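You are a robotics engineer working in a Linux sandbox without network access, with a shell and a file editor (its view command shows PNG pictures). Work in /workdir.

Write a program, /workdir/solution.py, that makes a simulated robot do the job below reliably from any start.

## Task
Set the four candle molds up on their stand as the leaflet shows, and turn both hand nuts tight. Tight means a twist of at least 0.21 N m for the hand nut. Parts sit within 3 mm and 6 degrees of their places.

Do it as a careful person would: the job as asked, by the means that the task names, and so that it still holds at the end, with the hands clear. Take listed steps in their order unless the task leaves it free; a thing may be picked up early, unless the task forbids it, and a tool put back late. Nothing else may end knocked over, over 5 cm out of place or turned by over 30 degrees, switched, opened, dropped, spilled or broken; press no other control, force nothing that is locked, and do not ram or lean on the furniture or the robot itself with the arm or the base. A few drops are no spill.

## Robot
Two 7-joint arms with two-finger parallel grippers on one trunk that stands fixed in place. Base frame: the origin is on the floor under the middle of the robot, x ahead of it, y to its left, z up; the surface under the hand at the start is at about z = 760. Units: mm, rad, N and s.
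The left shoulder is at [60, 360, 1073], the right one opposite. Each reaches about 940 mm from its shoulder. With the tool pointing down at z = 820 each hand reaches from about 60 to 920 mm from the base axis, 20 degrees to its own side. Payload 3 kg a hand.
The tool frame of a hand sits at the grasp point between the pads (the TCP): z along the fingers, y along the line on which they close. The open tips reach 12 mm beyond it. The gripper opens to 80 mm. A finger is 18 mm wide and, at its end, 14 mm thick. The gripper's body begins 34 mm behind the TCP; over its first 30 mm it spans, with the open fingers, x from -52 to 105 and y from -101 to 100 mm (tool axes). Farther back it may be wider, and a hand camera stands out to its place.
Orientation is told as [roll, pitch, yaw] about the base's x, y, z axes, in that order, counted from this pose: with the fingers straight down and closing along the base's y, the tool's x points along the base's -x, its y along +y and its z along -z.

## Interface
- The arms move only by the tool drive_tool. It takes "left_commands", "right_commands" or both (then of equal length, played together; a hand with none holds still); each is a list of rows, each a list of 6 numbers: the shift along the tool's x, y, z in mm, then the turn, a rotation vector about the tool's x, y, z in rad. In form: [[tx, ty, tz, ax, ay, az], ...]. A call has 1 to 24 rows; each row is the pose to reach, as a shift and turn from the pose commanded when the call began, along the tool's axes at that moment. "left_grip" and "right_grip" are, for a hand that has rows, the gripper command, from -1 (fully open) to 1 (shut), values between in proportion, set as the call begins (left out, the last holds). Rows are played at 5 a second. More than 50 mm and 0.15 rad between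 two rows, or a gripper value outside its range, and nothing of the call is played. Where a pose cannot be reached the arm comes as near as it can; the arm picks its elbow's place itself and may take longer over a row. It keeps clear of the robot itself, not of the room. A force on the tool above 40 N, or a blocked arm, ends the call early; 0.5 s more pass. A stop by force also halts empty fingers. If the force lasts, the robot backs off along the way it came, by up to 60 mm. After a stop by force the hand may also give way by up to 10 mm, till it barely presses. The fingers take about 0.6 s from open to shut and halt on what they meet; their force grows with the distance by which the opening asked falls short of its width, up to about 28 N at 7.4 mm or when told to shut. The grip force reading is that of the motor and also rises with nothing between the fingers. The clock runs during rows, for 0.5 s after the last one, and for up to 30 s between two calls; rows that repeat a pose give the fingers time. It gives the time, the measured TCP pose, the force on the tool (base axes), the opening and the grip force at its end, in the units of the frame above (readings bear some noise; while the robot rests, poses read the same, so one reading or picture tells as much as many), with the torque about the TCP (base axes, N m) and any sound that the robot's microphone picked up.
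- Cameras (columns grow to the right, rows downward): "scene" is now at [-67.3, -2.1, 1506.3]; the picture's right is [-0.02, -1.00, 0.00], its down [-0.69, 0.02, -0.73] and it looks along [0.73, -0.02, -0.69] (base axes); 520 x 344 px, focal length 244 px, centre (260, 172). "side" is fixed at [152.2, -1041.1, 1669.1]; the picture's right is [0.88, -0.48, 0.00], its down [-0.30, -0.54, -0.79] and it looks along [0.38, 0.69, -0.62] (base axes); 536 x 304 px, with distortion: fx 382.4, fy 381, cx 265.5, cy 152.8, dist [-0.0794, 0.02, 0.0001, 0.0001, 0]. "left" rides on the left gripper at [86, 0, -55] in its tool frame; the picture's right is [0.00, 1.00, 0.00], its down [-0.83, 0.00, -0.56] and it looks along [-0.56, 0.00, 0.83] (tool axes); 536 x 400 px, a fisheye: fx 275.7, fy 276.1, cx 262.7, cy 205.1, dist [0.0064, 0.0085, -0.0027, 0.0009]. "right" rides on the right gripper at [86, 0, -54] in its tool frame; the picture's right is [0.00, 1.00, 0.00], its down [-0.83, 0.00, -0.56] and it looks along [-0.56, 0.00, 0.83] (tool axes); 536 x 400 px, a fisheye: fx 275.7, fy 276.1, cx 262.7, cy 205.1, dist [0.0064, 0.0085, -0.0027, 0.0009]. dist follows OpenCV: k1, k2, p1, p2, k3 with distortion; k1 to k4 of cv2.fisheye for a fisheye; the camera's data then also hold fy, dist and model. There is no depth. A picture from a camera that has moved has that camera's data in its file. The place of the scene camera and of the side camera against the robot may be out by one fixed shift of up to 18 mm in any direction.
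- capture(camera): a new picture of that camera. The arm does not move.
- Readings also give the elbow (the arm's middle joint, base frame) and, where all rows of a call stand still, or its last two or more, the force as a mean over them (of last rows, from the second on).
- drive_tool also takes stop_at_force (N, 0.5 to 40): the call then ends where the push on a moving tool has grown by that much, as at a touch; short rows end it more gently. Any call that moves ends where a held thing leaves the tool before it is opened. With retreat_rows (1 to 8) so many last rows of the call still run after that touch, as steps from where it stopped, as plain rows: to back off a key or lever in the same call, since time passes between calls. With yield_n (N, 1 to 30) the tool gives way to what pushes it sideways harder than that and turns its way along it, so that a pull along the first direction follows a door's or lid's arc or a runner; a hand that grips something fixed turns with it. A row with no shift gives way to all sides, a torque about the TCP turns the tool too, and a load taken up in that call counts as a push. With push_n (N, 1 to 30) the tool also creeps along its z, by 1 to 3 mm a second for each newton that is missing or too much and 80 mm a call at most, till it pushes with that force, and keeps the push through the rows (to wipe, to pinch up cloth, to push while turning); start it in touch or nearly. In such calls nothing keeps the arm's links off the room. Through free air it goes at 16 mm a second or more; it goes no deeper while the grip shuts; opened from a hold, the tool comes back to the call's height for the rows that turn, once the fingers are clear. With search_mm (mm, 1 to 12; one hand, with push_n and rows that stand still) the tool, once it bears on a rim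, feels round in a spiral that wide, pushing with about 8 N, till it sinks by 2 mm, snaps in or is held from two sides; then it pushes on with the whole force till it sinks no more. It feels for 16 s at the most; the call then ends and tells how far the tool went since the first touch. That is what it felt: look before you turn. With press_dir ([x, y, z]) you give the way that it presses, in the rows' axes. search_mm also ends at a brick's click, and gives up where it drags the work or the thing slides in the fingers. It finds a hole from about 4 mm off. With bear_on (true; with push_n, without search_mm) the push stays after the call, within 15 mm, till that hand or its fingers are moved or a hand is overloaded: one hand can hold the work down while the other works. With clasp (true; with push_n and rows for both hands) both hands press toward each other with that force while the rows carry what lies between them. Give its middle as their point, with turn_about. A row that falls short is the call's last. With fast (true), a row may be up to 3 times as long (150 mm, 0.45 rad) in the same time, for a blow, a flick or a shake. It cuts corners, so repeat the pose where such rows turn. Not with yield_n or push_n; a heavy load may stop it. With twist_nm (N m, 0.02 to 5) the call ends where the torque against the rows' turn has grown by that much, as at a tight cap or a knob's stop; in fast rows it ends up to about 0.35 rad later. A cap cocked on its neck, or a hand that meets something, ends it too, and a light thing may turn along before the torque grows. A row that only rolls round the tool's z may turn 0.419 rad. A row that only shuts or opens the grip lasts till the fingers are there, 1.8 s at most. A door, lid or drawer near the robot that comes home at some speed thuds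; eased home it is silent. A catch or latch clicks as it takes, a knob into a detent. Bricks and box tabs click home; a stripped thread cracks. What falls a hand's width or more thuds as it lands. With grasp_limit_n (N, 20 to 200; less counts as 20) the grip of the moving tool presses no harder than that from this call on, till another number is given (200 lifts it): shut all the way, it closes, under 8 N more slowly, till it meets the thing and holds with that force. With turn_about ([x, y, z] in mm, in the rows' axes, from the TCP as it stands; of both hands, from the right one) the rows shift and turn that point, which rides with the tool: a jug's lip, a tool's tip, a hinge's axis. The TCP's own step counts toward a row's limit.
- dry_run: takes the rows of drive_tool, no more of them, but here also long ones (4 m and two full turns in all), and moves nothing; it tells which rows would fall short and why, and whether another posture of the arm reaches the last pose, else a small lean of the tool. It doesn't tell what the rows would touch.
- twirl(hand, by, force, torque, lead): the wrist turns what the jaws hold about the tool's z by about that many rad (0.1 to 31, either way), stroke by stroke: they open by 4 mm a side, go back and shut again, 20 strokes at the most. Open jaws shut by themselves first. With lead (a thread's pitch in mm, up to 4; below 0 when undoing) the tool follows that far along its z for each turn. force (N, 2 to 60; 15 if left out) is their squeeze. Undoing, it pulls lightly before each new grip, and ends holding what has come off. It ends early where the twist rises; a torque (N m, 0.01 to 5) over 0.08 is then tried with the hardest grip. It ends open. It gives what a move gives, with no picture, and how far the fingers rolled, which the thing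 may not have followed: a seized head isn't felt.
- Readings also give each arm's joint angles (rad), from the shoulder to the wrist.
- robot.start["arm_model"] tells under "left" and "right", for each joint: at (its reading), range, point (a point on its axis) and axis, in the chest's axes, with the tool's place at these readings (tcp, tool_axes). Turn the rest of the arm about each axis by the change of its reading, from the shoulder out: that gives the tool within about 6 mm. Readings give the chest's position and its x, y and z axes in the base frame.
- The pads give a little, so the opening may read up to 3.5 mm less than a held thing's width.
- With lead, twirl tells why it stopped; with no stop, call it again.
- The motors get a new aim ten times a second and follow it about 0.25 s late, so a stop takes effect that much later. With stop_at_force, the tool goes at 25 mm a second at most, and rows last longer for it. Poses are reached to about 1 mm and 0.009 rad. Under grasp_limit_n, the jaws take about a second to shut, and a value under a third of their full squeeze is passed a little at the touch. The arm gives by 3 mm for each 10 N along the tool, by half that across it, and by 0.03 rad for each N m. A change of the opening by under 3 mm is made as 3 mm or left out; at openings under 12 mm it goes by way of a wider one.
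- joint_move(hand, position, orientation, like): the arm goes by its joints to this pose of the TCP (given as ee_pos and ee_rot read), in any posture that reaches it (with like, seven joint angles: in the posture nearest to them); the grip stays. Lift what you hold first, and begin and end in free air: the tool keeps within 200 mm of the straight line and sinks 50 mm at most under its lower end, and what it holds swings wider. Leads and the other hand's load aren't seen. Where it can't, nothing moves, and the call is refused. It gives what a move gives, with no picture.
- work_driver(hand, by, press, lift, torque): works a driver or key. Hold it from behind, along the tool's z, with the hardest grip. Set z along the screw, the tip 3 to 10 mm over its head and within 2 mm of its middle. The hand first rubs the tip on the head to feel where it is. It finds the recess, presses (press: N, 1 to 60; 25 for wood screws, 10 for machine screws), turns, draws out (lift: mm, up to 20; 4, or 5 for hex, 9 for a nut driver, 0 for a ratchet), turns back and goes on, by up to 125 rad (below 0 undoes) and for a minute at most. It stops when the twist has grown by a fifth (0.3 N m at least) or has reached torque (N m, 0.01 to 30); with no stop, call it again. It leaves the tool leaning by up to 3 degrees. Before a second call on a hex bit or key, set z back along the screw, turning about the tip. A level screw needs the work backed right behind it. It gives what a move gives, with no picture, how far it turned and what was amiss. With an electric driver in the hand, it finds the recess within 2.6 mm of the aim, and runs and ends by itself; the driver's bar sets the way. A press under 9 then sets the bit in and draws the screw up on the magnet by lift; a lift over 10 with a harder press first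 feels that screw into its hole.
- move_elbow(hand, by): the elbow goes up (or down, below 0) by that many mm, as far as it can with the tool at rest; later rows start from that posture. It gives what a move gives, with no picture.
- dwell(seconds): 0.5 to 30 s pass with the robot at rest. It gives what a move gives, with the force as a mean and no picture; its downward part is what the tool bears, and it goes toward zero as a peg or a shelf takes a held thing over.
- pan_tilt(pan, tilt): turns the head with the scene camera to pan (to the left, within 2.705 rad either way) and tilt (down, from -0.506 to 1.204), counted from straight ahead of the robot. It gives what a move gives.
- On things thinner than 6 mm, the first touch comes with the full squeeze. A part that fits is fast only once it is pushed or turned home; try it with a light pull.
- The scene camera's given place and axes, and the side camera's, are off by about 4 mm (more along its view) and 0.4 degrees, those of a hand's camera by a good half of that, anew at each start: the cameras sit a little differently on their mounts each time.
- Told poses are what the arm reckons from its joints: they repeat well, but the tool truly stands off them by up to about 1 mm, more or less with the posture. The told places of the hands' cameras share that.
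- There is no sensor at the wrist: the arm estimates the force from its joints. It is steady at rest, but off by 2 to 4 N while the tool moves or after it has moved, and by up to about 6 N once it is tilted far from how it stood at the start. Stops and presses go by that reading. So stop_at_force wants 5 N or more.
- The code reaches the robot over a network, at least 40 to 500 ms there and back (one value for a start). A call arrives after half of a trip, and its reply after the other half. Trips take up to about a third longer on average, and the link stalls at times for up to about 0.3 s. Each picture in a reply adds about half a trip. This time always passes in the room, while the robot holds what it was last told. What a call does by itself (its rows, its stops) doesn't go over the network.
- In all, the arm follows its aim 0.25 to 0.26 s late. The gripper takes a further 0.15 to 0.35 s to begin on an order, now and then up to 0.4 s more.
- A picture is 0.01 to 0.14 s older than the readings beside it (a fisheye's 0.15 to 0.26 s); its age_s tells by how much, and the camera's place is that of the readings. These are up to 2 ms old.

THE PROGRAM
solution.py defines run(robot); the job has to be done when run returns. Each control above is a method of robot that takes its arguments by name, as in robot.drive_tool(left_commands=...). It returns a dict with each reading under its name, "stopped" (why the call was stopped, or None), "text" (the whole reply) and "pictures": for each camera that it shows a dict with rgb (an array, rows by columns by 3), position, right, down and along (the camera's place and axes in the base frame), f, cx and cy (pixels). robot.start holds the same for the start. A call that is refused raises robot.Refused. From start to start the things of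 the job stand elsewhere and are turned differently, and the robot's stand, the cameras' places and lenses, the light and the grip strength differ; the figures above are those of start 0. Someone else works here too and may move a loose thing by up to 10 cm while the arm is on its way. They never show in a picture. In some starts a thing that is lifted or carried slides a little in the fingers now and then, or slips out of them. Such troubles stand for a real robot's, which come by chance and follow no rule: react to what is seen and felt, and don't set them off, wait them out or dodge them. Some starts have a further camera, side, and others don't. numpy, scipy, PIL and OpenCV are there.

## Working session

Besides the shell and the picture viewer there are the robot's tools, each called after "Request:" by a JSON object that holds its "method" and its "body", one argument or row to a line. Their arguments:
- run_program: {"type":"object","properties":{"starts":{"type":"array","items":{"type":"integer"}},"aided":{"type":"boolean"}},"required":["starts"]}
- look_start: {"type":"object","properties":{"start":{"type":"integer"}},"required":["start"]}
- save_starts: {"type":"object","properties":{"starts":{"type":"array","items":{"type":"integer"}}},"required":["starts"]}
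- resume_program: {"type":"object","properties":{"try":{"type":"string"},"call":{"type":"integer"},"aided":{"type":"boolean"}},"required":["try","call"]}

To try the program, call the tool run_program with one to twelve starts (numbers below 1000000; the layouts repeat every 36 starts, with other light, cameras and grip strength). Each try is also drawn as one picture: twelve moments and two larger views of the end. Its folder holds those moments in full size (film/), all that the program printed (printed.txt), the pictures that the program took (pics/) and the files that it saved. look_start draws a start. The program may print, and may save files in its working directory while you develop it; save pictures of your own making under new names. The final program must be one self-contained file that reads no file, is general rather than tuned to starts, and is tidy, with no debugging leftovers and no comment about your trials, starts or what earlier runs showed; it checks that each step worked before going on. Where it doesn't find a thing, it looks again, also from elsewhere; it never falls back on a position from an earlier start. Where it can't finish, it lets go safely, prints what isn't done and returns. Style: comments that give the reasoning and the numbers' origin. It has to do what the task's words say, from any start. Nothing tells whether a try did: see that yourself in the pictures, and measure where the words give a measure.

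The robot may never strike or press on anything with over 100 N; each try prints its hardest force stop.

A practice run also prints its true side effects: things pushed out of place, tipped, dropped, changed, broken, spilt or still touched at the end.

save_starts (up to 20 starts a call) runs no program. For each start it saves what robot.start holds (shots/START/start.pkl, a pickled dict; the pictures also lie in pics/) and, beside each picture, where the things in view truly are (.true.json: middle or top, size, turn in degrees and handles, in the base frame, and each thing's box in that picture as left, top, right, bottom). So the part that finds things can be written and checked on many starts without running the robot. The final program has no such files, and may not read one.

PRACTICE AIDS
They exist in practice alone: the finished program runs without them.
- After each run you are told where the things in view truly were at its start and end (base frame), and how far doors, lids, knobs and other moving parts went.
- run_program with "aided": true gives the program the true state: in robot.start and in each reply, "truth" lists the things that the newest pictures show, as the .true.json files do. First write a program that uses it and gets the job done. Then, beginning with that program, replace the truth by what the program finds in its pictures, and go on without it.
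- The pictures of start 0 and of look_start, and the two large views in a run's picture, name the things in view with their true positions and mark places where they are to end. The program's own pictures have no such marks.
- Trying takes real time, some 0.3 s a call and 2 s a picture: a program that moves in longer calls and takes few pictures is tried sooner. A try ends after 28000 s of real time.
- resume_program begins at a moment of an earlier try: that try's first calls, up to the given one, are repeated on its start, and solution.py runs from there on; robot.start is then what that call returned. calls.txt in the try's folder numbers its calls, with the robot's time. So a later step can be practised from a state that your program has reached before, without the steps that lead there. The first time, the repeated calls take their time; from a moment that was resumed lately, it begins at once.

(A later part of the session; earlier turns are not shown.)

```bash
cd /workdir && wc -l src/*.py && cat src/a_geom.py src/b_fit.py
```

```text
  171 src/a_geom.py
  278 src/b_fit.py
  148 src/c_hand.py
  108 src/d_find.py
  132 src/e_plan.py
  200 src/f_scene.py
  525 src/g_job.py
 1562 total
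import copy

import cv2
import numpy as np
from scipy import ndimage
from scipy.spatial import cKDTree
from scipy.spatial.transform import Rotation

# ---------------------------------------------------------------------------
# Sizes of the kit in mm, measured in close pictures of the hand cameras.
# Every part has its origin at the middle of its foot; long parts lie along y.
# ---------------------------------------------------------------------------
DESK_Z = 760.0              # as the task gives it; the board's fit refines it
BOARD = (165.0, 365.0, 12.0)
BLOCK, BLOCK_AT = (43.0, 47.5, 28.0), (95.0, -242.5, 12.0)    # the pins' block, fixed on it
BLOCK_HOLES = [(x, y, 4.0) for x in (-25, 25) for y in (-27.5, 27.5)]    # their floors
BASE = (45.0, 160.0, 18.0)  # the stand's base: half width, half length, height
BASE_FEET = 5.0
RING_Y = (96.0, 32.0, -32.0, -96.0)
RING_IN, RING_OUT, RING_TOP = 20.6, 24.0, 26.2
STUD_Y = (140.0, -140.0)
STUD_SHOULDER, STUD_TOP = 110.0, 138.0
FOOT_R, FLANGE_R, FLANGE_FOOT, FLANGE_H = 19.1, 20.0, 2.2, 14.0
SPIGOT_R, SPIGOT_H, PLUG_TOP_R, PLUG_H = 15.2, 22.0, 13.7, 25.0
FUNNEL_R = 4.2
TUBE_R, BORE_R, TUBE_H = 18.0, 15.5, 80.0
ROD_R, KNOB_R, KNOB_FOOT, PIN_H = 1.8, 6.5, 106.0, 122.0
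BAR = (24.0, 158.0, 10.0)
POUR_R, STUD_HOLE_R = 12.0, 4.3
NUT_FLAT, NUT_H, NUT_HOLE_R, BOSS_R, BOSS_H = 15.0, 17.0, 4.1, 8.0, 5.2

X, Y, Z = np.eye(3)


def unit(v):
    return v / (np.linalg.norm(v, axis=-1, keepdims=True) + 1e-12)


def turn(vector):
    return Rotation.from_rotvec(vector).as_matrix()


def rot_z(degrees):
    return turn(np.radians(degrees) * Z)


def turn_of(matrix):
    return Rotation.from_matrix(matrix).as_rotvec()


def wrap(degrees, period=360.0):
    return (degrees + period / 2) % period - period / 2


class Frame:
    """A place and its axes (the columns of R)."""

    def __init__(self, p=(0, 0, 0), R=None):
        self.p = np.array(p, float)
        self.R = np.eye(3) if R is None else np.array(R, float)

    def __matmul__(self, other):
        return Frame(self.out(other.p), self.R @ other.R)

    def inv(self):
        return Frame(-self.p @ self.R, self.R.T)

    def out(self, points):
        return np.asarray(points, float) @ self.R.T + self.p

    def into(self, points):
        return (np.asarray(points, float) - self.p) @ self.R

    def moved(self, shift=(0, 0, 0), spin=(0, 0, 0)):
        return Frame(self.p + shift, turn(np.array(spin, float)) @ self.R)

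    @property
    def yaw(self):
        return np.degrees(np.arctan2(-self.R[0, 1], self.R[1, 1]))

    @property
    def tilt(self):
        return np.degrees(np.arccos(np.clip(self.R[2, 2], -1, 1)))


class Solid:
    """A box, or a cylinder along z, by its middle and half sizes."""

    def __init__(self, middle, half, rounded=False):
        self.middle, self.half = np.array(middle, float), np.array(half, float)
        self.rounded = rounded

    def distance(self, points):
        q = np.abs(points - self.middle)
        if self.rounded:
            q = np.stack([np.hypot(q[..., 0], q[..., 1]), q[..., 2]], -1) - self.half[1:]
        else:
            q = q - self.half
        return np.sqrt((np.maximum(q, 0) ** 2).sum(-1)) + np.minimum(q.max(-1), 0)

    def hides(self, points, eye, grow):
        """Which points have this solid, grown by so many mm, between them and the eye."""
        o, d, half = points - self.middle, eye - points + 1e-9, self.half + grow
        a, b = (-half - o) / d, (half - o) / d
        near, far = np.minimum(a, b).max(-1), np.maximum(a, b).min(-1)
        if self.rounded:
            dd = (d[:, :2] ** 2).sum(-1)
            mid = -(o[:, :2] * d[:, :2]).sum(-1) / dd
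            room = mid ** 2 - ((o[:, :2] ** 2).sum(-1) - half[0] ** 2) / dd
            root = np.sqrt(np.maximum(room, 0))
            near = np.maximum(near, mid - root)
            far = np.where(room > 0, np.minimum(far, mid + root), -1)
        return np.maximum(near, 0) < np.minimum(far, 1)

    def skin(self, step):
        """Points on the surface, about a step apart."""
        axes = [np.linspace(-h, h, int(np.ceil(2 * h / step)) + 1) for h in self.half]
        if self.rounded:
            r = self.half[0]
            a = np.linspace(0, 2 * np.pi, max(6, int(2 * np.pi * r / step)), endpoint=False)
            rim = np.stack([np.cos(a), np.sin(a), 0 * a], -1) * r
            points = [rim + z * Z for z in axes[2]] + [rim[::2] / 2 + self.half[2] * Z]
            return np.vstack(points) + self.middle
        grid = np.stack(np.meshgrid(*axes), -1).reshape(-1, 3)
        return grid[(np.abs(grid) > self.half - 1e-6).any(-1)] + self.middle


def box(x0, x1, y0, y1, z0, z1):
    low, high = np.array([x0, y0, z0], float), np.array([x1, y1, z1], float)
    return Solid((low + high) / 2, np.abs(high - low) / 2)


def slab(size):
    return box(-size[0], size[0], -size[1], size[1], 0, size[2])


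def cylinder(r, z0, z1, y=0.0):
    return Solid((0, y, (z0 + z1) / 2), (r, r, abs(z1 - z0) / 2), True)


SOLIDS = {
    "stand": [slab(BASE)]
    + [cylinder(5, BASE[2], STUD_SHOULDER, y) for y in STUD_Y]
    + [cylinder(4, STUD_SHOULDER, STUD_TOP, y) for y in STUD_Y]
    + [cylinder(RING_OUT, BASE[2], RING_TOP, y) for y in RING_Y],
    "plug": [cylinder(FLANGE_R, FLANGE_FOOT, FLANGE_H), cylinder(FOOT_R, 0, FLANGE_FOOT),
             cylinder(SPIGOT_R, FLANGE_H, SPIGOT_H), cylinder(PLUG_TOP_R, SPIGOT_H, PLUG_H)],
    "tube": [cylinder(TUBE_R, 0, TUBE_H)],
    "pin": [cylinder(ROD_R, 0, KNOB_FOOT), cylinder(KNOB_R, KNOB_FOOT, PIN_H)],
    "bar": [slab(BAR)],
    "nut": [cylinder(BOSS_R, 0, BOSS_H), cylinder(NUT_FLAT, BOSS_H, NUT_H)],
    "block": [slab(BLOCK)],
    "board": [slab(BOARD)] + [box(-104, -36, y - 5, y + 5, 0, 24) for y in (-65, 65)],  # bar rests
}
HEIGHT = {"stand": BASE[2], "plug": PLUG_H, "tube": TUBE_H, "pin": PIN_H, "bar": BAR[2],
          "nut": NUT_H, "block": BLOCK[2], "board": BOARD[2]}


def hand_solids(gap):
    """The hand in its tool frame, as the other hand's camera shows it."""
    g = gap / 2
    solids = [box(-22, 22, -103, 103, -60, -34), box(-29, 29, -103, 103, -100, -60),
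              box(-52, -29, -16, 16, -83, -47),      # the box opposite the camera
              box(74, 108, -13, 13, -82, -47),       # the camera
              box(29, 80, -6, 6, -96, -66),          # its bracket
              cylinder(46, -270, -100), box(-33, 33, -92, 92, -152, -100)]
    for s in (-1, 1):                                # a finger slants out behind its pad
        solids += [box(-9, 9, s * g, s * (g + 14.5), -5, 12),
                   box(-10, 10, s * (g + 6), s * (g + 20), -13, -5),
                   box(-10.5, 10.5, s * (g + 2), s * (g + 26), -34, -13)]
    return solids


# ---------------------------------------------------------------------------
# Pictures, and fitting a part's outline to them
# ---------------------------------------------------------------------------
class View:
    """A picture of a hand's fisheye camera, with the hand's pose when it was taken."""

    def __init__(self, picture, tool, gap, mount):
        self.rgb = picture["rgb"].astype(np.float32)
        u, _, v = np.linalg.svd(np.array([picture["right"], picture["down"], picture["along"]]).T)
        self.told = Frame(picture["position"], u @ v)
        self.eye = self.told @ mount
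        self.tool, self.gap = tool, gap
        self.f = np.array([picture["f"], picture.get("fy", picture["f"])])
        self.c = np.array([picture["cx"], picture["cy"]])
        self.k = np.array(picture.get("dist", [0, 0, 0, 0]), float)

    def bend(self, angle):
        t = angle * angle
        return 1 + t * (self.k[0] + t * (self.k[1] + t * (self.k[2] + t * self.k[3])))

    def project(self, points):
        q = self.eye.into(points)
        r = np.hypot(q[..., 0], q[..., 1]) + 1e-9
        angle = np.arctan2(r, q[..., 2])
        return q[..., :2] * (angle * self.bend(angle) / r)[..., None] * self.f + self.c

    def sample(self, pixels):
        pixels = pixels.astype(np.float32)
        return cv2.remap(self.rgb, pixels[..., 0], pixels[..., 1], cv2.INTER_CUBIC)

    def shows(self, points, margin=6):
        """Which points lie in the picture and not behind the hand itself."""
        points = np.atleast_2d(points)
        pixels = self.project(points)
        seen = ((pixels > margin) & (pixels < np.array(self.rgb.shape[1::-1]) - margin)).all(-1)
        seen &= np.linalg.norm((pixels - self.c) / self.f, axis=-1) < 1.06   # black corners
        q, eye = self.tool.into(points), self.tool.into(self.eye.p)
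        hand = hand_solids(self.gap)
        for solid in hand[:1] + hand[7:]:
            seen &= ~solid.hides(q, eye, 1.0)
        return seen


# Colour mixes that are high on the part's side of an edge; either of a pair may answer.
# They are linear in R, G, B, so blur does not shift the edge, and a colour cast keeps their signs.
RED = np.array([1.0, -1.8, 0.0] * 2)               # a plug against anything else
WOOD = np.array([1.0, 0.0, -1.0] * 2)              # wood against the blue board
METAL = np.array([0.0, 0.0, 1.0] * 2)              # a ring's top against wood
LIGHT = np.array([0.4, 0.4, 0.2] * 2)
PALE = np.array([0.0, 0.0, 1.0, 0.7, 0.0, 0.0])    # brighter than the board or than the desk
ANY = np.zeros(6)                                  # any change of colour


def circle(r, z, mix, y=0.0, n=40):
    """Edge points as rows of place, direction, outward side and colour mix."""
    a = np.arange(n) * 2 * np.pi / n
    out = np.stack([np.cos(a), np.sin(a), 0 * a], -1)
    return np.hstack([out * r + [0, y, z], np.cross(Z, out), out, np.tile(mix, (n, 1))])


def line(a, b, out, mix, step):
    n = max(2, int(np.linalg.norm(b - a) / step))
    t = (np.arange(n)[:, None] + 1) / (n + 1)
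    return np.hstack([a + t * (b - a), np.tile(np.r_[unit(b - a), out, mix], (n, 1))])


def limbs(eye, r, z0, z1, mix, step, y=0.0):
    """The two lines along which a cylinder meets its background."""
    heading = np.arctan2(eye[1] - y, eye[0])
    half = np.arccos(min(1.0, r / (np.hypot(eye[0], eye[1] - y) + 1e-9)))
    sides = [np.array([np.cos(a), np.sin(a), 0]) for a in (heading - half, heading + half)]
    rows = np.vstack([line(s * r + [0, y, z0], s * r + [0, y, z1], s, mix, step) for s in sides])
    return rows if half > 0.2 else rows[:0]


def skyline(rim, eye, up):
    """Of the rim of a top (up 1) or a foot (up -1), the part with just one face in view."""
    ray = eye - rim[:, :3]
    rim = rim[((ray * rim[:, 6:9]).sum(-1) > 0) != (ray[:, 2] * up > 0)]
    rim[:, 8] = up
    return rim


def drum(eye, r, z0, z1, mix, n):
    return np.vstack([skyline(circle(r, z0, mix, n=n), eye, -1), limbs(eye, r, z0, z1, mix, 2.0),
                      skyline(circle(r, z1, mix, n=n), eye, 1)])


def prism(eye, corners, z0, z1, mix, step):
    ends = np.roll(corners, -1, 0)
    outs = unit(np.cross(ends - corners, Z))
    faces = ((eye - corners) * outs).sum(-1) > 0
    rows = []
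    for i, (a, b) in enumerate(zip(corners, ends)):
        rows += [skyline(line(a + z * Z, b + z * Z, outs[i], mix, step), eye, up)
                 for z, up in ((z0, -1), (z1, 1))]
        if faces[i] != faces[i - 1]:
            rows.append(line(a + z0 * Z, a + z1 * Z, outs[i] + outs[i - 1], mix, step))
    return np.vstack(rows)


def rectangle(size):
    return np.array([[1, 1, 0], [-1, 1, 0], [-1, -1, 0], [1, -1, 0]]) * np.array(size)


def outline(kind, eye):
    """The edges that a part shows to an eye, in the part's own frame."""
    rims, marks, inside = [], [], []     # against the background, on the part, in its bore
    above, below = bool(eye[2] > HEIGHT[kind]), bool(eye[2] < 0)
    if kind == "board":
        rims = [prism(eye, rectangle(BOARD), 0, BOARD[2], -WOOD, 15.0)]
    elif kind == "block":
        rims = [prism(eye, rectangle(BLOCK), 0, BLOCK[2], WOOD, 4.0)]
    elif kind == "stand":
        rims = [prism(eye, rectangle(BASE), BASE_FEET, BASE[2], WOOD, 6.0)]
        for y in RING_Y:
            marks += [circle(RING_OUT, RING_TOP, METAL, y), circle(RING_IN, RING_TOP, -METAL, y)]
    elif kind == "plug":
        rims = [skyline(circle(FOOT_R, 0, RED, n=60), eye, -1),
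                drum(eye, FLANGE_R, FLANGE_FOOT, FLANGE_H, RED, 60),
                drum(eye, SPIGOT_R, FLANGE_H, SPIGOT_H, RED, 40),
                skyline(circle(PLUG_TOP_R, PLUG_H, RED), eye, 1)]
        marks = above * [circle(FUNNEL_R, PLUG_H, -LIGHT, n=24)]
    elif kind == "tube":
        end, far, up = (TUBE_H, 0, -1) if eye[2] > TUBE_H / 2 else (0, TUBE_H, 1)
        rims = [limbs(eye, TUBE_R, 0, TUBE_H, ANY, 5.0), skyline(circle(TUBE_R, far, ANY), eye, up)]
        if abs(unit(eye - end * Z)[2]) > 0.25 and (above or below):
            marks = [circle(TUBE_R, end, PALE), circle(BORE_R, end, -LIGHT)]
            bore = circle(BORE_R, far, ANY)
            mouth = bore[:, :3] + (eye - bore[:, :3]) * (end - far) / (eye[2] - far)
            inside = [bore[np.hypot(mouth[:, 0], mouth[:, 1]) < BORE_R - 1.5]]
        else:
            rims.append(skyline(circle(TUBE_R, end, ANY), eye, -up))
    elif kind == "pin":
        rims = [drum(eye, KNOB_R, KNOB_FOOT, PIN_H, ANY, 24),
                limbs(eye, ROD_R, 0, KNOB_FOOT, ANY, 4.0)]
    elif kind == "bar":
        rims = [prism(eye, rectangle(BAR), 0, BAR[2], WOOD, 6.0)]
        marks = [circle(POUR_R, BAR[2], -LIGHT, y, 30) for y in RING_Y]
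        marks += [circle(STUD_HOLE_R, BAR[2], -LIGHT, y, 14) for y in STUD_Y]
    else:
        a = np.radians(22.5 + 45 * np.arange(8))
        corners = np.stack([np.cos(a), np.sin(a), 0 * a], -1) * NUT_FLAT / np.cos(np.pi / 8)
        rims = [prism(eye, corners, BOSS_H, NUT_H, -PALE, 1.8)]
        marks = [drum(eye, BOSS_R, 0, BOSS_H, WOOD, 24)]
        marks += above * [circle(NUT_HOLE_R, NUT_H, -LIGHT, n=20)]
        marks += below * [circle(NUT_HOLE_R, 0, -LIGHT, n=20)]
    rims = np.vstack(rims)
    if kind == "plug":       # red on red shows nothing
        for solid in SOLIDS[kind]:
            rims = rims[~solid.hides(eye + 2 * (rims[:, :3] - eye), eye, -0.3)]
    edges = np.vstack([rims] + marks)
    for solid in SOLIDS[kind]:
        edges = edges[~solid.hides(edges[:, :3], eye, -0.4)]
    return np.vstack([edges] + inside)


def visible_edges(view, kind, frame, others):
    """A part's edge points in the base frame, less those that something hides."""
    edges = outline(kind, frame.into(view.eye.p))
    edges = np.hstack([frame.out(edges[:, :3]), edges[:, 3:6] @ frame.R.T,
                       edges[:, 6:9] @ frame.R.T, edges[:, 9:]])
    edges = edges[view.shows(edges[:, :3])]
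    # Starting 3 mm toward the eye keeps what a part stands on from hiding it.
    points = edges[:, :3] + 3 * unit(view.eye.p - edges[:, :3])
    seen = np.ones(len(edges), bool)
    for other_kind, other in others:
        q, eye = other.into(points), other.into(view.eye.p)
        for solid in SOLIDS[other_kind]:
            seen &= ~solid.hides(q, eye, 0.7)
    return edges[seen]


def match_edges(view, edges, window):
    """Looks across each edge for the real one.

    Gives its offset in pixels, how sure that is (0 to 1), and the pixels that the
    edge moves per mm of each base axis.
    """
    points = edges[:, :3]
    pixels = view.project(points)
    slope = np.stack([view.project(points + 0.1 * a) - pixels for a in (X, Y, Z)], -1) * 10
    along = unit(np.einsum("nij,nj->ni", slope, edges[:, 3:6]))
    across = along[:, ::-1] * [1, -1]
    across *= np.sign(np.einsum("ni,nij,nj->n", across, slope, edges[:, 6:9]) + 1e-9)[:, None]
    steps = np.arange(-window - 2, window + 2.01, 0.5)
    strip = sum(view.sample(pixels[:, None] + steps[:, None] * across[:, None] + t * along[:, None])
                for t in (-1, 0, 1)) / 3
    fall = -2 * ndimage.gaussian_filter1d(strip, 1.4, axis=1, order=1, mode="nearest")
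    mix = edges[:, 9:].reshape(-1, 2, 3)
    strength = np.where(mix.any((1, 2))[:, None], np.einsum("nsc,nmc->nsm", fall, mix).max(-1),
                        np.linalg.norm(fall, axis=-1) * 0.6)
    peak = (strength >= np.roll(strength, 1, 1)) & (strength >= np.roll(strength, -1, 1))
    nearness = np.exp(-(steps / window) ** 2) * (np.abs(steps) <= window)
    i = np.clip(np.argmax(strength * peak * nearness, 1), 1, len(steps) - 2)
    n = np.arange(len(i))
    before, top, after = strength[n, i - 1], strength[n, i], strength[n, i + 1]
    offset = steps[i] + 0.25 * np.clip((before - after) / (before - 2 * top + after - 1e-9), -1, 1)
    sure = np.clip((top - 1.5) / 4, 0, 1) * peak[n, i]     # grain makes about 1.5 levels a pixel
    return offset, sure, np.einsum("ni,nij->nj", across, slope)


class Fit:
    """A fitted pose; score is the share of the visible outline that was found on its place."""

    def __init__(self, frame, score, count, mount=None):
        self.frame, self.score, self.count, self.mount = frame, score, count, mount
        self.merit = count * (score - 0.5)     # points found, less points missed

    def refutes(self, least):
        """A thing that is all but hidden shows neither that it is there nor that it is gone."""
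        return self.count > 20 and self.score < least


def freedom(shift, spin=(0, 0, 0), axes=np.eye(3)):
    """How far a fit may move a part: mm along and degrees about the given axes."""
    return np.block([[axes * np.array(shift), np.zeros((3, 3))],
                     [np.zeros((3, 3)), axes * np.radians(spin)]])


def fit(views, kind, frame, free, others=(), windows=(7, 4, 2.5, 2), pivot=None, mount=None):
    """Moves a part's model till its outline lies on the edges in the pictures.

    With a mount given, the camera's seat on the hand is fitted too. Each picture
    may then also be off a little by itself, since the arm's pose is only reckoned.
    """
    pivot = Z * (HEIGHT[kind] / 2 if pivot is None else pivot)
    calibrating = mount is not None
    seat = freedom((3, 3, 3), (0.4, 0.4, 0.4))
    jitter = freedom((0.2, 0.2, 0.2), (0.04, 0.04, 0.04))
    size = 6 + calibrating * 6 * (1 + len(views))
    total, score, count = np.zeros(size), 0.0, 0
    start, views = frame, [copy.copy(v) for v in views]
    for window in windows:
        rows, offsets, sures = [], [], []
        for i, view in enumerate(views):
            edges = visible_edges(view, kind, frame, others)
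            if len(edges) == 0:
                continue
            offset, sure, gain = match_edges(view, edges, window)
            row = np.zeros((len(edges), size))
            row[:, :6] = np.hstack([gain, np.cross(edges[:, :3] - frame.out(pivot), gain)]) @ free
            if calibrating:
                lever = np.cross(edges[:, :3] - view.eye.p, gain)
                camera = -np.hstack([gain @ view.eye.R, lever @ view.eye.R])
                row[:, 6:12], row[:, 12 + 6 * i:18 + 6 * i] = camera @ seat, camera @ jitter
            rows.append(row), offsets.append(offset), sures.append(sure)
        if not rows:
            return Fit(start, 0.0, 0, mount)
        rows, offset, sure = np.vstack(rows), np.hstack(offsets), np.hstack(sures)
        step = np.zeros(size)
        for scale in np.geomspace(window, max(0.5, window / 4), 5):
            weight = sure / (1 + ((offset - rows @ step) / scale) ** 2) ** 2
            step = np.linalg.solve(rows.T @ (rows * weight[:, None]) + np.eye(size),
                                   rows.T @ (offset * weight) - total)
        total += step
        change = free @ total[:6]
        frame = start.moved(spin=change[3:])
        frame.p = start.out(pivot) + change[:3] - frame.R @ pivot
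        score = float(np.mean((np.abs(offset - rows @ step) < 1.2) & (sure > 0.15)))
        count = len(offset)
        if calibrating:
            change = seat @ total[6:12]
            fitted = mount @ Frame(change[:3], turn(change[3:]))
            for i, view in enumerate(views):
                own = jitter @ total[12 + 6 * i:18 + 6 * i]
                view.eye = view.told @ fitted @ Frame(own[:3], turn(own[3:]))
    return Fit(frame, score, count, fitted if calibrating else None)


def rod_contrast(view, frame):
    """How well both sides of a pin's rod lie on edges. It mirrors the room, so one may mislead."""
    rows = limbs(frame.into(view.eye.p), ROD_R, 10, KNOB_FOOT, ANY, 2.0)
    inner, outer = view.sample(view.project(frame.out(
        [rows[:, :3] + d * rows[:, 6:9] for d in (-0.6, 0.6)])))
    return np.sqrt(np.linalg.norm(inner - outer, axis=-1)).reshape(2, -1).min(0).sum()
```

```bash
cd /workdir && cat src/c_hand.py src/d_find.py
```

```text
# ---------------------------------------------------------------------------
# The arms
# ---------------------------------------------------------------------------
DOWN = np.diag([-1.0, 1.0, -1.0])   # the tool's axes with the fingers straight down
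UPPER_ARM, FOREARM = 326.6, 392.8   # from the arm's model in robot.start
STRETCH = UPPER_ARM + FOREARM - 6   # the most that is asked from shoulder to wrist
ROW_MM, ROW_RAD = 40.0, 0.13        # a little under what a row may take


class Trouble(Exception):
    """A step did not work; the text says what was seen or felt."""


def tool_axes(yaw, lean=0.0):
    """A lean below 0 tips the hand about its closing line so that the camera rides high."""
    return rot_z(yaw) @ turn(-np.radians(lean) * Y) @ DOWN


def swing_to(a, b):
    """The shortest turn that takes direction a to direction b."""
    axis = np.cross(a, b)
    return unit(axis) * np.arctan2(np.linalg.norm(axis), a @ b)


class Hand:
    """One arm. Rows count from the commanded pose, which no reading gives: aim tracks it."""

    def __init__(self, robot, side):
        self.robot, self.side = robot, side
        self.sign = 1 if side == "left" else -1
        self.shoulder = np.array(robot.start["chest position"]) + [60, 360 * self.sign, 0]
        self.mount, self.bias, self.sightings = Frame(), np.zeros(3), []
        self.shunned = []     # poses that the arm did not get to, or not away from
        self.fence = None     # the y beyond which the parked other hand is in the way
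        self.read(robot.start)
        self.aim = self.pose

    def read(self, reply):
        angles = Rotation.from_euler("xyz", reply[self.side + "_ee_rot"])
        self.reading = Frame(reply[self.side + "_ee_pos"], angles.as_matrix() @ DOWN)
        self.pose = self.reading.moved(self.bias)
        self.gap = reply[self.side + "_finger_gap"]
        self.stopped, self.said = reply["stopped"], reply["text"]

    def wrist(self, p, z):
        """The wrist's middle: 207 mm behind the TCP and 88 mm across, toward the shoulder."""
        back = p - 207 * z
        to_shoulder = self.shoulder - back
        return back + 88 * unit(to_shoulder - z * (to_shoulder * z).sum(-1, keepdims=True))

    def slack(self, p, z):
        """How many mm of reach are left at this TCP with the fingers along z."""
        return STRETCH - np.linalg.norm(self.wrist(p, z) - self.shoulder, axis=-1)

    def within(self, frame, spare):
        """The pose, drawn toward the shoulder if it leaves less reach than that."""
        for _ in range(3):
            inward = unit((self.shoulder - self.wrist(frame.p, frame.R[:, 2])) * [1, 1, 0])
            frame = frame.moved(max(0.0, spare - self.slack(frame.p, frame.R[:, 2])) * inward)
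        return frame

    def roll(self, p, R):
        """Degrees from the middle of the last joint's range, with the elbow on top."""
        line = self.wrist(p, R[..., 2]) - self.shoulder
        span = np.linalg.norm(line, axis=-1, keepdims=True)
        along, up = line / span, unit(Z - line * line[..., 2:] / span ** 2)
        ahead = (span ** 2 + FOREARM ** 2 - UPPER_ARM ** 2) / (2 * span)
        forearm = ahead * along - np.sqrt(np.maximum(FOREARM ** 2 - ahead ** 2, 0)) * up
        x, y = ((forearm * R[..., i]).sum(-1) for i in (0, 1))
        return wrap(np.degrees(np.arctan2(-y, -x)) + 45 * self.sign)

    def split(self, frame):
        """A pose's yaw, counted so that the last joint stays in range, and its lean."""
        lean = swing_to(-Z, frame.R[:, 2])
        yaw = Frame(R=turn(-lean) @ frame.R @ DOWN).yaw
        about = self.roll(frame.p, frame.R) - self.roll(frame.p, DOWN)
        return about + wrap(yaw - about), lean @ rot_z(yaw)

    def route(self, start, goal, step):
        """Poses from start to goal. Yaw and lean change apart, so a held part stays upright."""
        (yaw0, lean0), (yaw1, lean1) = self.split(start), self.split(goal)
        least = min(self.slack(f.p, f.R[:, 2]) for f in (start, goal)) - 3
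        sweep = np.linalg.norm((goal.p - start.p)[:2]) + 3 * abs(yaw1 - yaw0)
        count = max(1, int(np.ceil(np.linalg.norm(goal.p - start.p) / step)))
        while True:
            poses = []
            for t in np.arange(count + 1) / count:
                R = rot_z(yaw0 + t * (yaw1 - yaw0)) @ turn(lean0 + t * (lean1 - lean0)) @ DOWN
                # A stretched arm stalls, so a wide sweep bows inward to leave 30 mm of reach.
                spare = min(30, least + 0.3 * sweep * min(t, 1 - t))
                poses.append(self.within(Frame(start.p + t * (goal.p - start.p), R), spare))
            if all(np.linalg.norm(b.p - a.p) < step + 5
                   and np.linalg.norm(turn_of(a.R.T @ b.R)) < ROW_RAD
                   for a, b in zip(poses, poses[1:])):
                return poses[1:]
            count += 1

    def play(self, poses, **options):
        for i in range(0, len(poses), 24):
            steps = [self.aim.inv() @ pose for pose in poses[i:i + 24]]
            rows = [np.r_[s.p, turn_of(s.R)].tolist() for s in steps]
            self.read(self.robot.drive_tool(**{self.side + "_commands": rows}, **options))
            if self.stopped:
                self.aim = self.pose
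                return
            self.aim = self.aim @ steps[-1]

    def move(self, *goals, step=ROW_MM):
        """Goes through free air. The arm lags 0.25 s, so it rests two rows at each corner."""
        poses, start = [], self.aim
        for goal in goals:
            poses += self.route(start, goal, step) + [goal] * 2
            start = goal
        self.play(poses)
        if self.stopped or np.linalg.norm(self.pose.p - start.p) > 8:
            self.aim = self.pose
            self.shunned += [start, self.pose] * (self.gap > 5)   # unless a lost load stopped it
            raise Trouble(f"the {self.side} arm did not get to its goal: {self.stopped}")

    def feel(self, *goals, force):
        """Goes slowly through the goals; tells whether a touch of that force ended it."""
        legs = zip((self.aim,) + goals, goals)
        poses = [pose for a, b in legs for pose in self.route(a, b, 4.5)]
        self.play(poses + poses[-1:] * 2, stop_at_force=force)
        if not self.stopped and np.linalg.norm(self.pose.p - self.aim.p) > 3:
            self.play([self.pose] * 2)      # held up with no stop: do not stay pressing
            return True
        return bool(self.stopped)

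    def grip(self, gap):
        self.play([self.aim] * 3, **{self.side + "_grip": float(np.clip(1 - gap / 40, -1, 1))})

    def look(self):
        """A picture. The camera's told place is steadier than the TCP's, so it sets the aim.

        The two readings differ by the camera's seat and by a fixed shift of up to 1 mm.
        """
        picture = self.robot.capture(camera=self.side)["pictures"][self.side]
        view = View(picture, self.pose, self.gap, self.mount)
        self.sightings.append((self.reading, view.told))
        rows = [np.hstack([tcp.R, np.eye(3)]) for tcp, _ in self.sightings] + [0.3 * np.eye(6)[3:]]
        shifts = [eye.p - tcp.p for tcp, eye in self.sightings] + [np.zeros(3)]
        seat, self.bias = np.split(np.linalg.lstsq(np.vstack(rows), np.hstack(shifts))[0], 2)
        axes = Rotation.from_matrix([tcp.R.T @ eye.R for tcp, eye in self.sightings]).mean()
        self.aim = self.pose = view.tool = view.told @ Frame(seat, axes.as_matrix()).inv()
        return view


# ---------------------------------------------------------------------------
# Finding things anywhere on the desk
# ---------------------------------------------------------------------------
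CELL = 1.5     # mm; the search covers the desk as far as the arms reach
GRID = np.stack(np.meshgrid(np.arange(500, 980, CELL), np.arange(-720, 480, CELL), 0.0,
                            indexing="ij"), -1)[:, :, 0]

# How a thing stands out from above: the height over the board at which it does, the mix of
# log colours, its shape (half width, half length, corner radius, and the width of the rim that
# counts) and the turns worth trying.
SIGNS = {
    "board": (0, (-1, 0, 1), (BOARD[0], BOARD[1], 0, 40), range(-12, 13, 3)),
    "stand": (BASE[2], (1, 0, -1), (BASE[0], BASE[1], 0, 20), range(-48, 49, 3)),
    "bar": (18, (1, 0, -1), (BAR[0], BAR[1], 0, 12), range(-90, 90, 3)),
    "plug": (13, (1, -1, 0), (19, 19, 19, 19), [0]),
    "nut": (9, (0, 0, -1), (14, 14, 14, 14), [0]),                 # against the blue board
    "fallen nut": (9, (-0.5, 0, -0.5), (14, 14, 14, 14), [0]),     # against the brown desk
    "tube": (TUBE_H, (0.3, 0.4, 0.3), (TUBE_R, TUBE_R, TUBE_R, 2.5), [0]),
    "lying tube": (16, (0, 0.5, 0.5), (12, 39, 0, 12), range(-90, 90, 15)),
    "pin": (6, (0.5, 1, -0.7), (KNOB_R, KNOB_R, KNOB_R, KNOB_R), [0]),    # a fallen one's knob
}


def stencil(shape, yaw):
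    """Weights that take a shape's mean, less the mean of what lies close round it."""
    wide, long, corner, rim = shape
    band = 2.5 if rim < 4 else 5.0 if wide < 20 else 12.0
    n = int((np.hypot(wide, long) + 2 * band) / CELL)
    xy = np.mgrid[-n:n + 1, -n:n + 1].transpose(1, 2, 0) * CELL @ rot_z(yaw)[:2, :2]
    q = np.abs(xy) - [wide - corner, long - corner]
    d = np.linalg.norm(np.maximum(q, 0), axis=-1) + np.minimum(q.max(-1), 0) - corner
    inside, around = (d <= 0) & (d >= -rim), (d > band / 2) & (d < band * 1.5)
    if rim < 4:      # a tube's bore is darker than its rim too
        around |= (d < -rim - 1) & (d > -rim - 5)
    return (inside / inside.sum() - around / around.sum()).astype(np.float32)


def spots(views, sign, floor, count, allowed=True):
    """The likeliest places of a thing, best first, as frames on the board's level."""
    height, mix, shape, yaws = SIGNS[sign]
    points = GRID + (floor + height) * Z
    total, weights = 0.0, 0.0
    for view in views:
        coarse = points[2::4, 2::4]
        seen = view.shows(coarse.reshape(-1, 3)).reshape(coarse.shape[:2])
        near = (200 / np.linalg.norm(coarse - view.eye.p, axis=-1)) ** 3
        weight = cv2.resize(seen * near, points.shape[1::-1])
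        total += weight * (np.log(np.maximum(view.sample(view.project(points)), 0) + 12) @ mix)
        weights += weight
    # The views agree only on what really lies at this height; the rest is smeared.
    seen = (weights > 0.03).astype(np.float32)
    picture = (total / (weights + 1e-6)).astype(np.float32) * seen
    best, best_yaw = np.full(seen.shape, -9.0), np.zeros(seen.shape)
    for yaw in yaws:
        weight, answer = stencil(shape, yaw), 0.0
        for side in (1, -1):
            part = np.maximum(side * weight, 0)
            cover = cv2.filter2D(seen, -1, part, borderType=cv2.BORDER_CONSTANT)
            mean = cv2.filter2D(picture, -1, part, borderType=cv2.BORDER_CONSTANT) / (cover + 1e-3)
            answer += np.where(cover > 0.6, side * mean, -9)
        best_yaw[answer > best] = yaw
        best = np.maximum(best, answer)
    found, best = [], np.where(allowed, best, -9)
    while len(found) < count and best.max() > 0.08:
        i = np.unravel_index(np.argmax(best), best.shape)
        found.append(Frame(GRID[i] + floor * Z, rot_z(best_yaw[i])))
        best[np.linalg.norm(GRID - GRID[i], axis=-1) < max(20, shape[0] * 1.3)] = -9
    return found


def nearest_views(views, point, count=3):
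    views = [v for v in views if v.shows(point, 15)[0]]
    return sorted(views, key=lambda v: np.linalg.norm(v.eye.p - point))[:count]


def resting_poses(sign, spot, tipped):
    """The poses in which a thing seen at this spot may lie: upright, or any other."""
    if sign == "lying tube":
        R = spot.R @ turn(np.pi / 2 * X)
        return [Frame(spot.p + 12 * Z - R[:, 2] * TUBE_H / 2, R)] * tipped
    if sign == "pin":
        axes = [rot_z(h) @ turn(np.radians(88) * Y) for h in range(0, 360, 10)]
        return [Frame(spot.p + 3 * Z - R[:, 2] * (PIN_H - 8), R) for R in axes] * tipped
    kind = sign.split()[-1]
    spins = [rot_z(a) for a in ((0, 22.5) if kind == "nut" else (0,))]
    if not tipped:       # the bar lies on rests 12 mm high
        return [Frame(spot.p + 12 * (kind == "bar") * Z, spot.R @ R) for R in spins]
    if kind not in ("plug", "nut"):
        return []
    # Leaning on the board's edge, on the side, on two rims, or upside down.
    axes = [rot_z(h) @ turn(np.radians(t) * Y) for t in (42, 90, 125) for h in range(0, 360, 45)]
    axes = [R @ spin for R in axes + [turn(np.pi * Y)] for spin in spins]
    return [Frame(spot.p + 9 * Z - R[:, 2] * HEIGHT[kind] / 2, R) for R in axes]


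def best_pose(views, kind, starts, others):
    """Fits from every start, and once more from the best few."""
    def refit(frame, windows):
        spin = {"nut": 15, "stand": 3, "bar": 3, "board": 3}.get(kind, 0)
        if frame.tilt > 1:
            free = freedom((5, 5, 5), (15, 15, spin), frame.R)
        else:
            free = freedom((6, 6, 4), (0, 0, spin))
        return fit(views, kind, frame, free, others, windows, PIN_H - 8 if kind == "pin" else None)
    fits = sorted((refit(s, (9, 5, 2.5)) for s in starts), key=lambda f: -f.score)[:4]
    return max((refit(f.frame, (5, 3, 2, 2)) for f in fits), key=lambda f: f.merit, default=None)
```

```bash
cd /workdir && cat src/e_plan.py
```

```text
# ---------------------------------------------------------------------------
# Choosing grasps
# ---------------------------------------------------------------------------
WIDTH = {"plug": 30.0, "tube": 2 * TUBE_R, "pin": 2 * KNOB_R, "nut": 2 * NUT_FLAT,
         "bar": 2 * BAR[0]}
OPEN_BY = 12.0                         # the jaws pass a part this much wider than it is
LEANS = np.arange(-67.5, 53, 7.5)      # of the hand against the part's own axis
RISE = {"plug": 40, "pin": 40, "tube": 120, "bar": 40, "nut": 30}   # straight up, till it is free
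STANDS_UP = {"plug": 37.5, "nut": 22.5, "tube": 7.5}   # let go so far off upright, it settles

# In the board's frame: the desk, and the room kept clear for the things behind the board,
# the shirt on its left and the leaflet, which leans back by 20 degrees.
DESK_EDGE = -195.0
LEAFLET = Frame((175, 0, 0), turn(0.3 * Y)), box(0, 100, -225, 225, 0, 280)
ROOM = [(Frame(), box(DESK_EDGE, 600, -900, 900, -50, 0)),
        (Frame(), box(235, 600, -900, 900, 0, 70)),
        (Frame(), box(DESK_EDGE, 600, 555, 900, 0, 70)), LEAFLET]


def grasp(kind, yaw, lean):
    """The tool's pose in a part's frame. The pads' middle lies 3.5 mm beyond the TCP."""
    a = np.radians(abs(lean))
    hang = 8.5 * np.cos(a) + 9 * np.sin(a)       # from that middle down to the lowest corner
    height = {"plug": FLANGE_H + 2 + hang, "nut": BOSS_H + 1 + hang, "tube": TUBE_H - 2,
              "pin": PIN_H - 7, "bar": BAR[2] - 2}[kind]
    R = tool_axes(yaw, lean)
    return Frame(height * Z - 3.5 * R[:, 2], R)


def grasp_yaws(kind):
    return {"bar": (90, -90), "nut": np.arange(0, 360, 45)}.get(kind, np.arange(0, 360, 10))


def hand_skin(gap):
    """Points on the hand in its tool frame, close together on the fingers."""
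    return np.vstack([s.skin(7.0 if s.half.max() < 10 else 60.0) for s in hand_solids(gap)])


class Clutter:
    """What the hand must not touch: points on the parts, and the flat things as solids."""

    def __init__(self, things):
        board = next(frame for kind, frame in things if kind == "board")
        self.flats = [(board @ frame, solid) for frame, solid in ROOM]
        points = []
        for kind, frame in things:
            for solid in SOLIDS[kind]:
                if not solid.rounded:
                    self.flats.append((frame, solid))
                if solid.half[0] < 100:
                    points.append(frame.out(solid.skin(7.0 if solid.rounded else 12.0)))
        self.points = np.vstack(points)
        self.tree = cKDTree(self.points)

    def clearance(self, hand, P, R, gap):
        """The mm between all this and the hand, for each of many poses close together."""
        near = self.points[np.linalg.norm(self.points - P.mean(0), axis=-1) < 190]
        clear = np.full(len(P), 50.0)
        if len(near):
            local = ((near - P[:, None]) @ R).astype(np.float32)
            clear = np.min([s.distance(local).min(1) for s in hand_solids(gap)], 0)
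        skin = hand_skin(gap)
        tips = skin[:, 2] > -6
        skin = skin @ R.transpose(0, 2, 1) + P[:, None]
        # The wrist and the forearm behind it, as balls of 65 mm.
        wrist = hand.wrist(P, R[:, :, 2])[:, None]
        balls = wrist + np.array([0, 70, 140])[:, None] * unit(hand.shoulder - wrist)
        clear = np.minimum(clear, self.tree.query(balls)[0].min(1) - 65)
        for frame, solid in self.flats:
            # The tips may come closer to what the parts lie on: its height is well known.
            scale = np.where(tips & (solid.half[0] > 100) & (solid.half[2] < 30), 3, 1)
            clear = np.minimum(clear, (solid.distance(frame.into(skin)) * scale).min(1))
            clear = np.minimum(clear, solid.distance(frame.into(balls)).min(1) - 65)
        return clear


def best_poses(hand, poses, gap, clutter, entry):
    """Of {lean: poses}, the best pose of each lean that has one, as {lean: (cost, pose)}.

    The hand has to reach the pose from so many mm straight above it.
    """
    leans = np.array([lean for lean in poses for _ in poses[lean]])
    flat = [pose for lean in poses for pose in poses[lean]]
    P, R = np.array([f.p for f in flat]), np.array([f.R for f in flat])
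    slack = np.minimum(hand.slack(P, R[:, :, 2]), hand.slack(P + entry * Z, R[:, :, 2]))
    roll = np.abs(hand.roll(P, R))
    camera_low = np.degrees(np.arctan2(-R[:, 2, 0], -R[:, 2, 2]))
    askew = np.degrees(np.arcsin(np.minimum(np.abs(R[:, 2, 1]), 1)))      # of the closing line off the level
    across = hand.sign * (np.array([P, P - 207 * R[:, :, 2]])[..., 1] - hand.fence) - [[0], [65]]
    ok = np.flatnonzero((slack > 0) & (roll < 152) & (askew < 26) & (camera_low < 54)
                        & (camera_low > -69) & (across > 0).all(0))
    if len(ok) == 0:
        return {}
    clear = clutter.clearance(hand, P[ok], R[ok], gap)
    cost = (0.4 * np.maximum(10 - clear, 0) ** 2 + 0.1 * np.maximum(25 - clear, 0)
            + 0.2 * np.maximum(25 - slack[ok], 0) + 0.01 * roll[ok] + 0.5 * askew[ok]
            + 0.003 * camera_low[ok] ** 2 + 0.3 * np.maximum(camera_low[ok], 0))
    for bad in hand.shunned:      # the same spot, and turned by under 25 degrees
        cost += 30 * ((np.linalg.norm((P[ok] - bad.p)[:, :2], axis=-1) < 30)
                      & ((R[ok] * bad.R).sum((1, 2)) > 1 + 2 * np.cos(np.radians(25))))
    best = {}
    for i in np.argsort(cost):
        if clear[i] > 2:
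            best.setdefault(leans[ok[i]], (cost[i], flat[ok[i]]))
    return best


def leans_for(kind, to_seat):
    """The wrist twirls a nut about the tool's axis, so that has to lie close to the stud's."""
    return (-7.5, -6.0, -4.5, -3.0, 0.0, 3.0, 4.5, 6.0, 7.5) if kind == "nut" and to_seat else LEANS


def ways_to_take(hand, kind, frame, clutter, leans):
    """A tipped part lies low, so the hand may have to hold it nearer to its fingertips."""
    ways = {}
    for lift in (0, 3, 6, 8) if frame.tilt > 10 else (0,):
        poses = {lean: [(frame @ grasp(kind, yaw, lean)).moved(lift * Z)
                        for yaw in grasp_yaws(kind)] for lean in leans}
        found = best_poses(hand, poses, WIDTH[kind] + OPEN_BY, clutter, RISE[kind])
        for lean, (cost, pose) in found.items():
            if lean not in ways or cost + 2 * lift < ways[lean][0]:
                ways[lean] = (cost + 2 * lift, pose)
    return ways


def ways_to_put(hand, kind, frame, clutter, leans):
    """A nut, being round on its stud, may go down at any turn."""
    yaws = grasp_yaws("plug" if kind == "nut" else kind)
    poses = {lean: [frame @ grasp(kind, yaw, lean) for yaw in yaws] for lean in leans}
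    return best_poses(hand, poses, WIDTH[kind] + OPEN_BY, clutter, RISE[kind])
```

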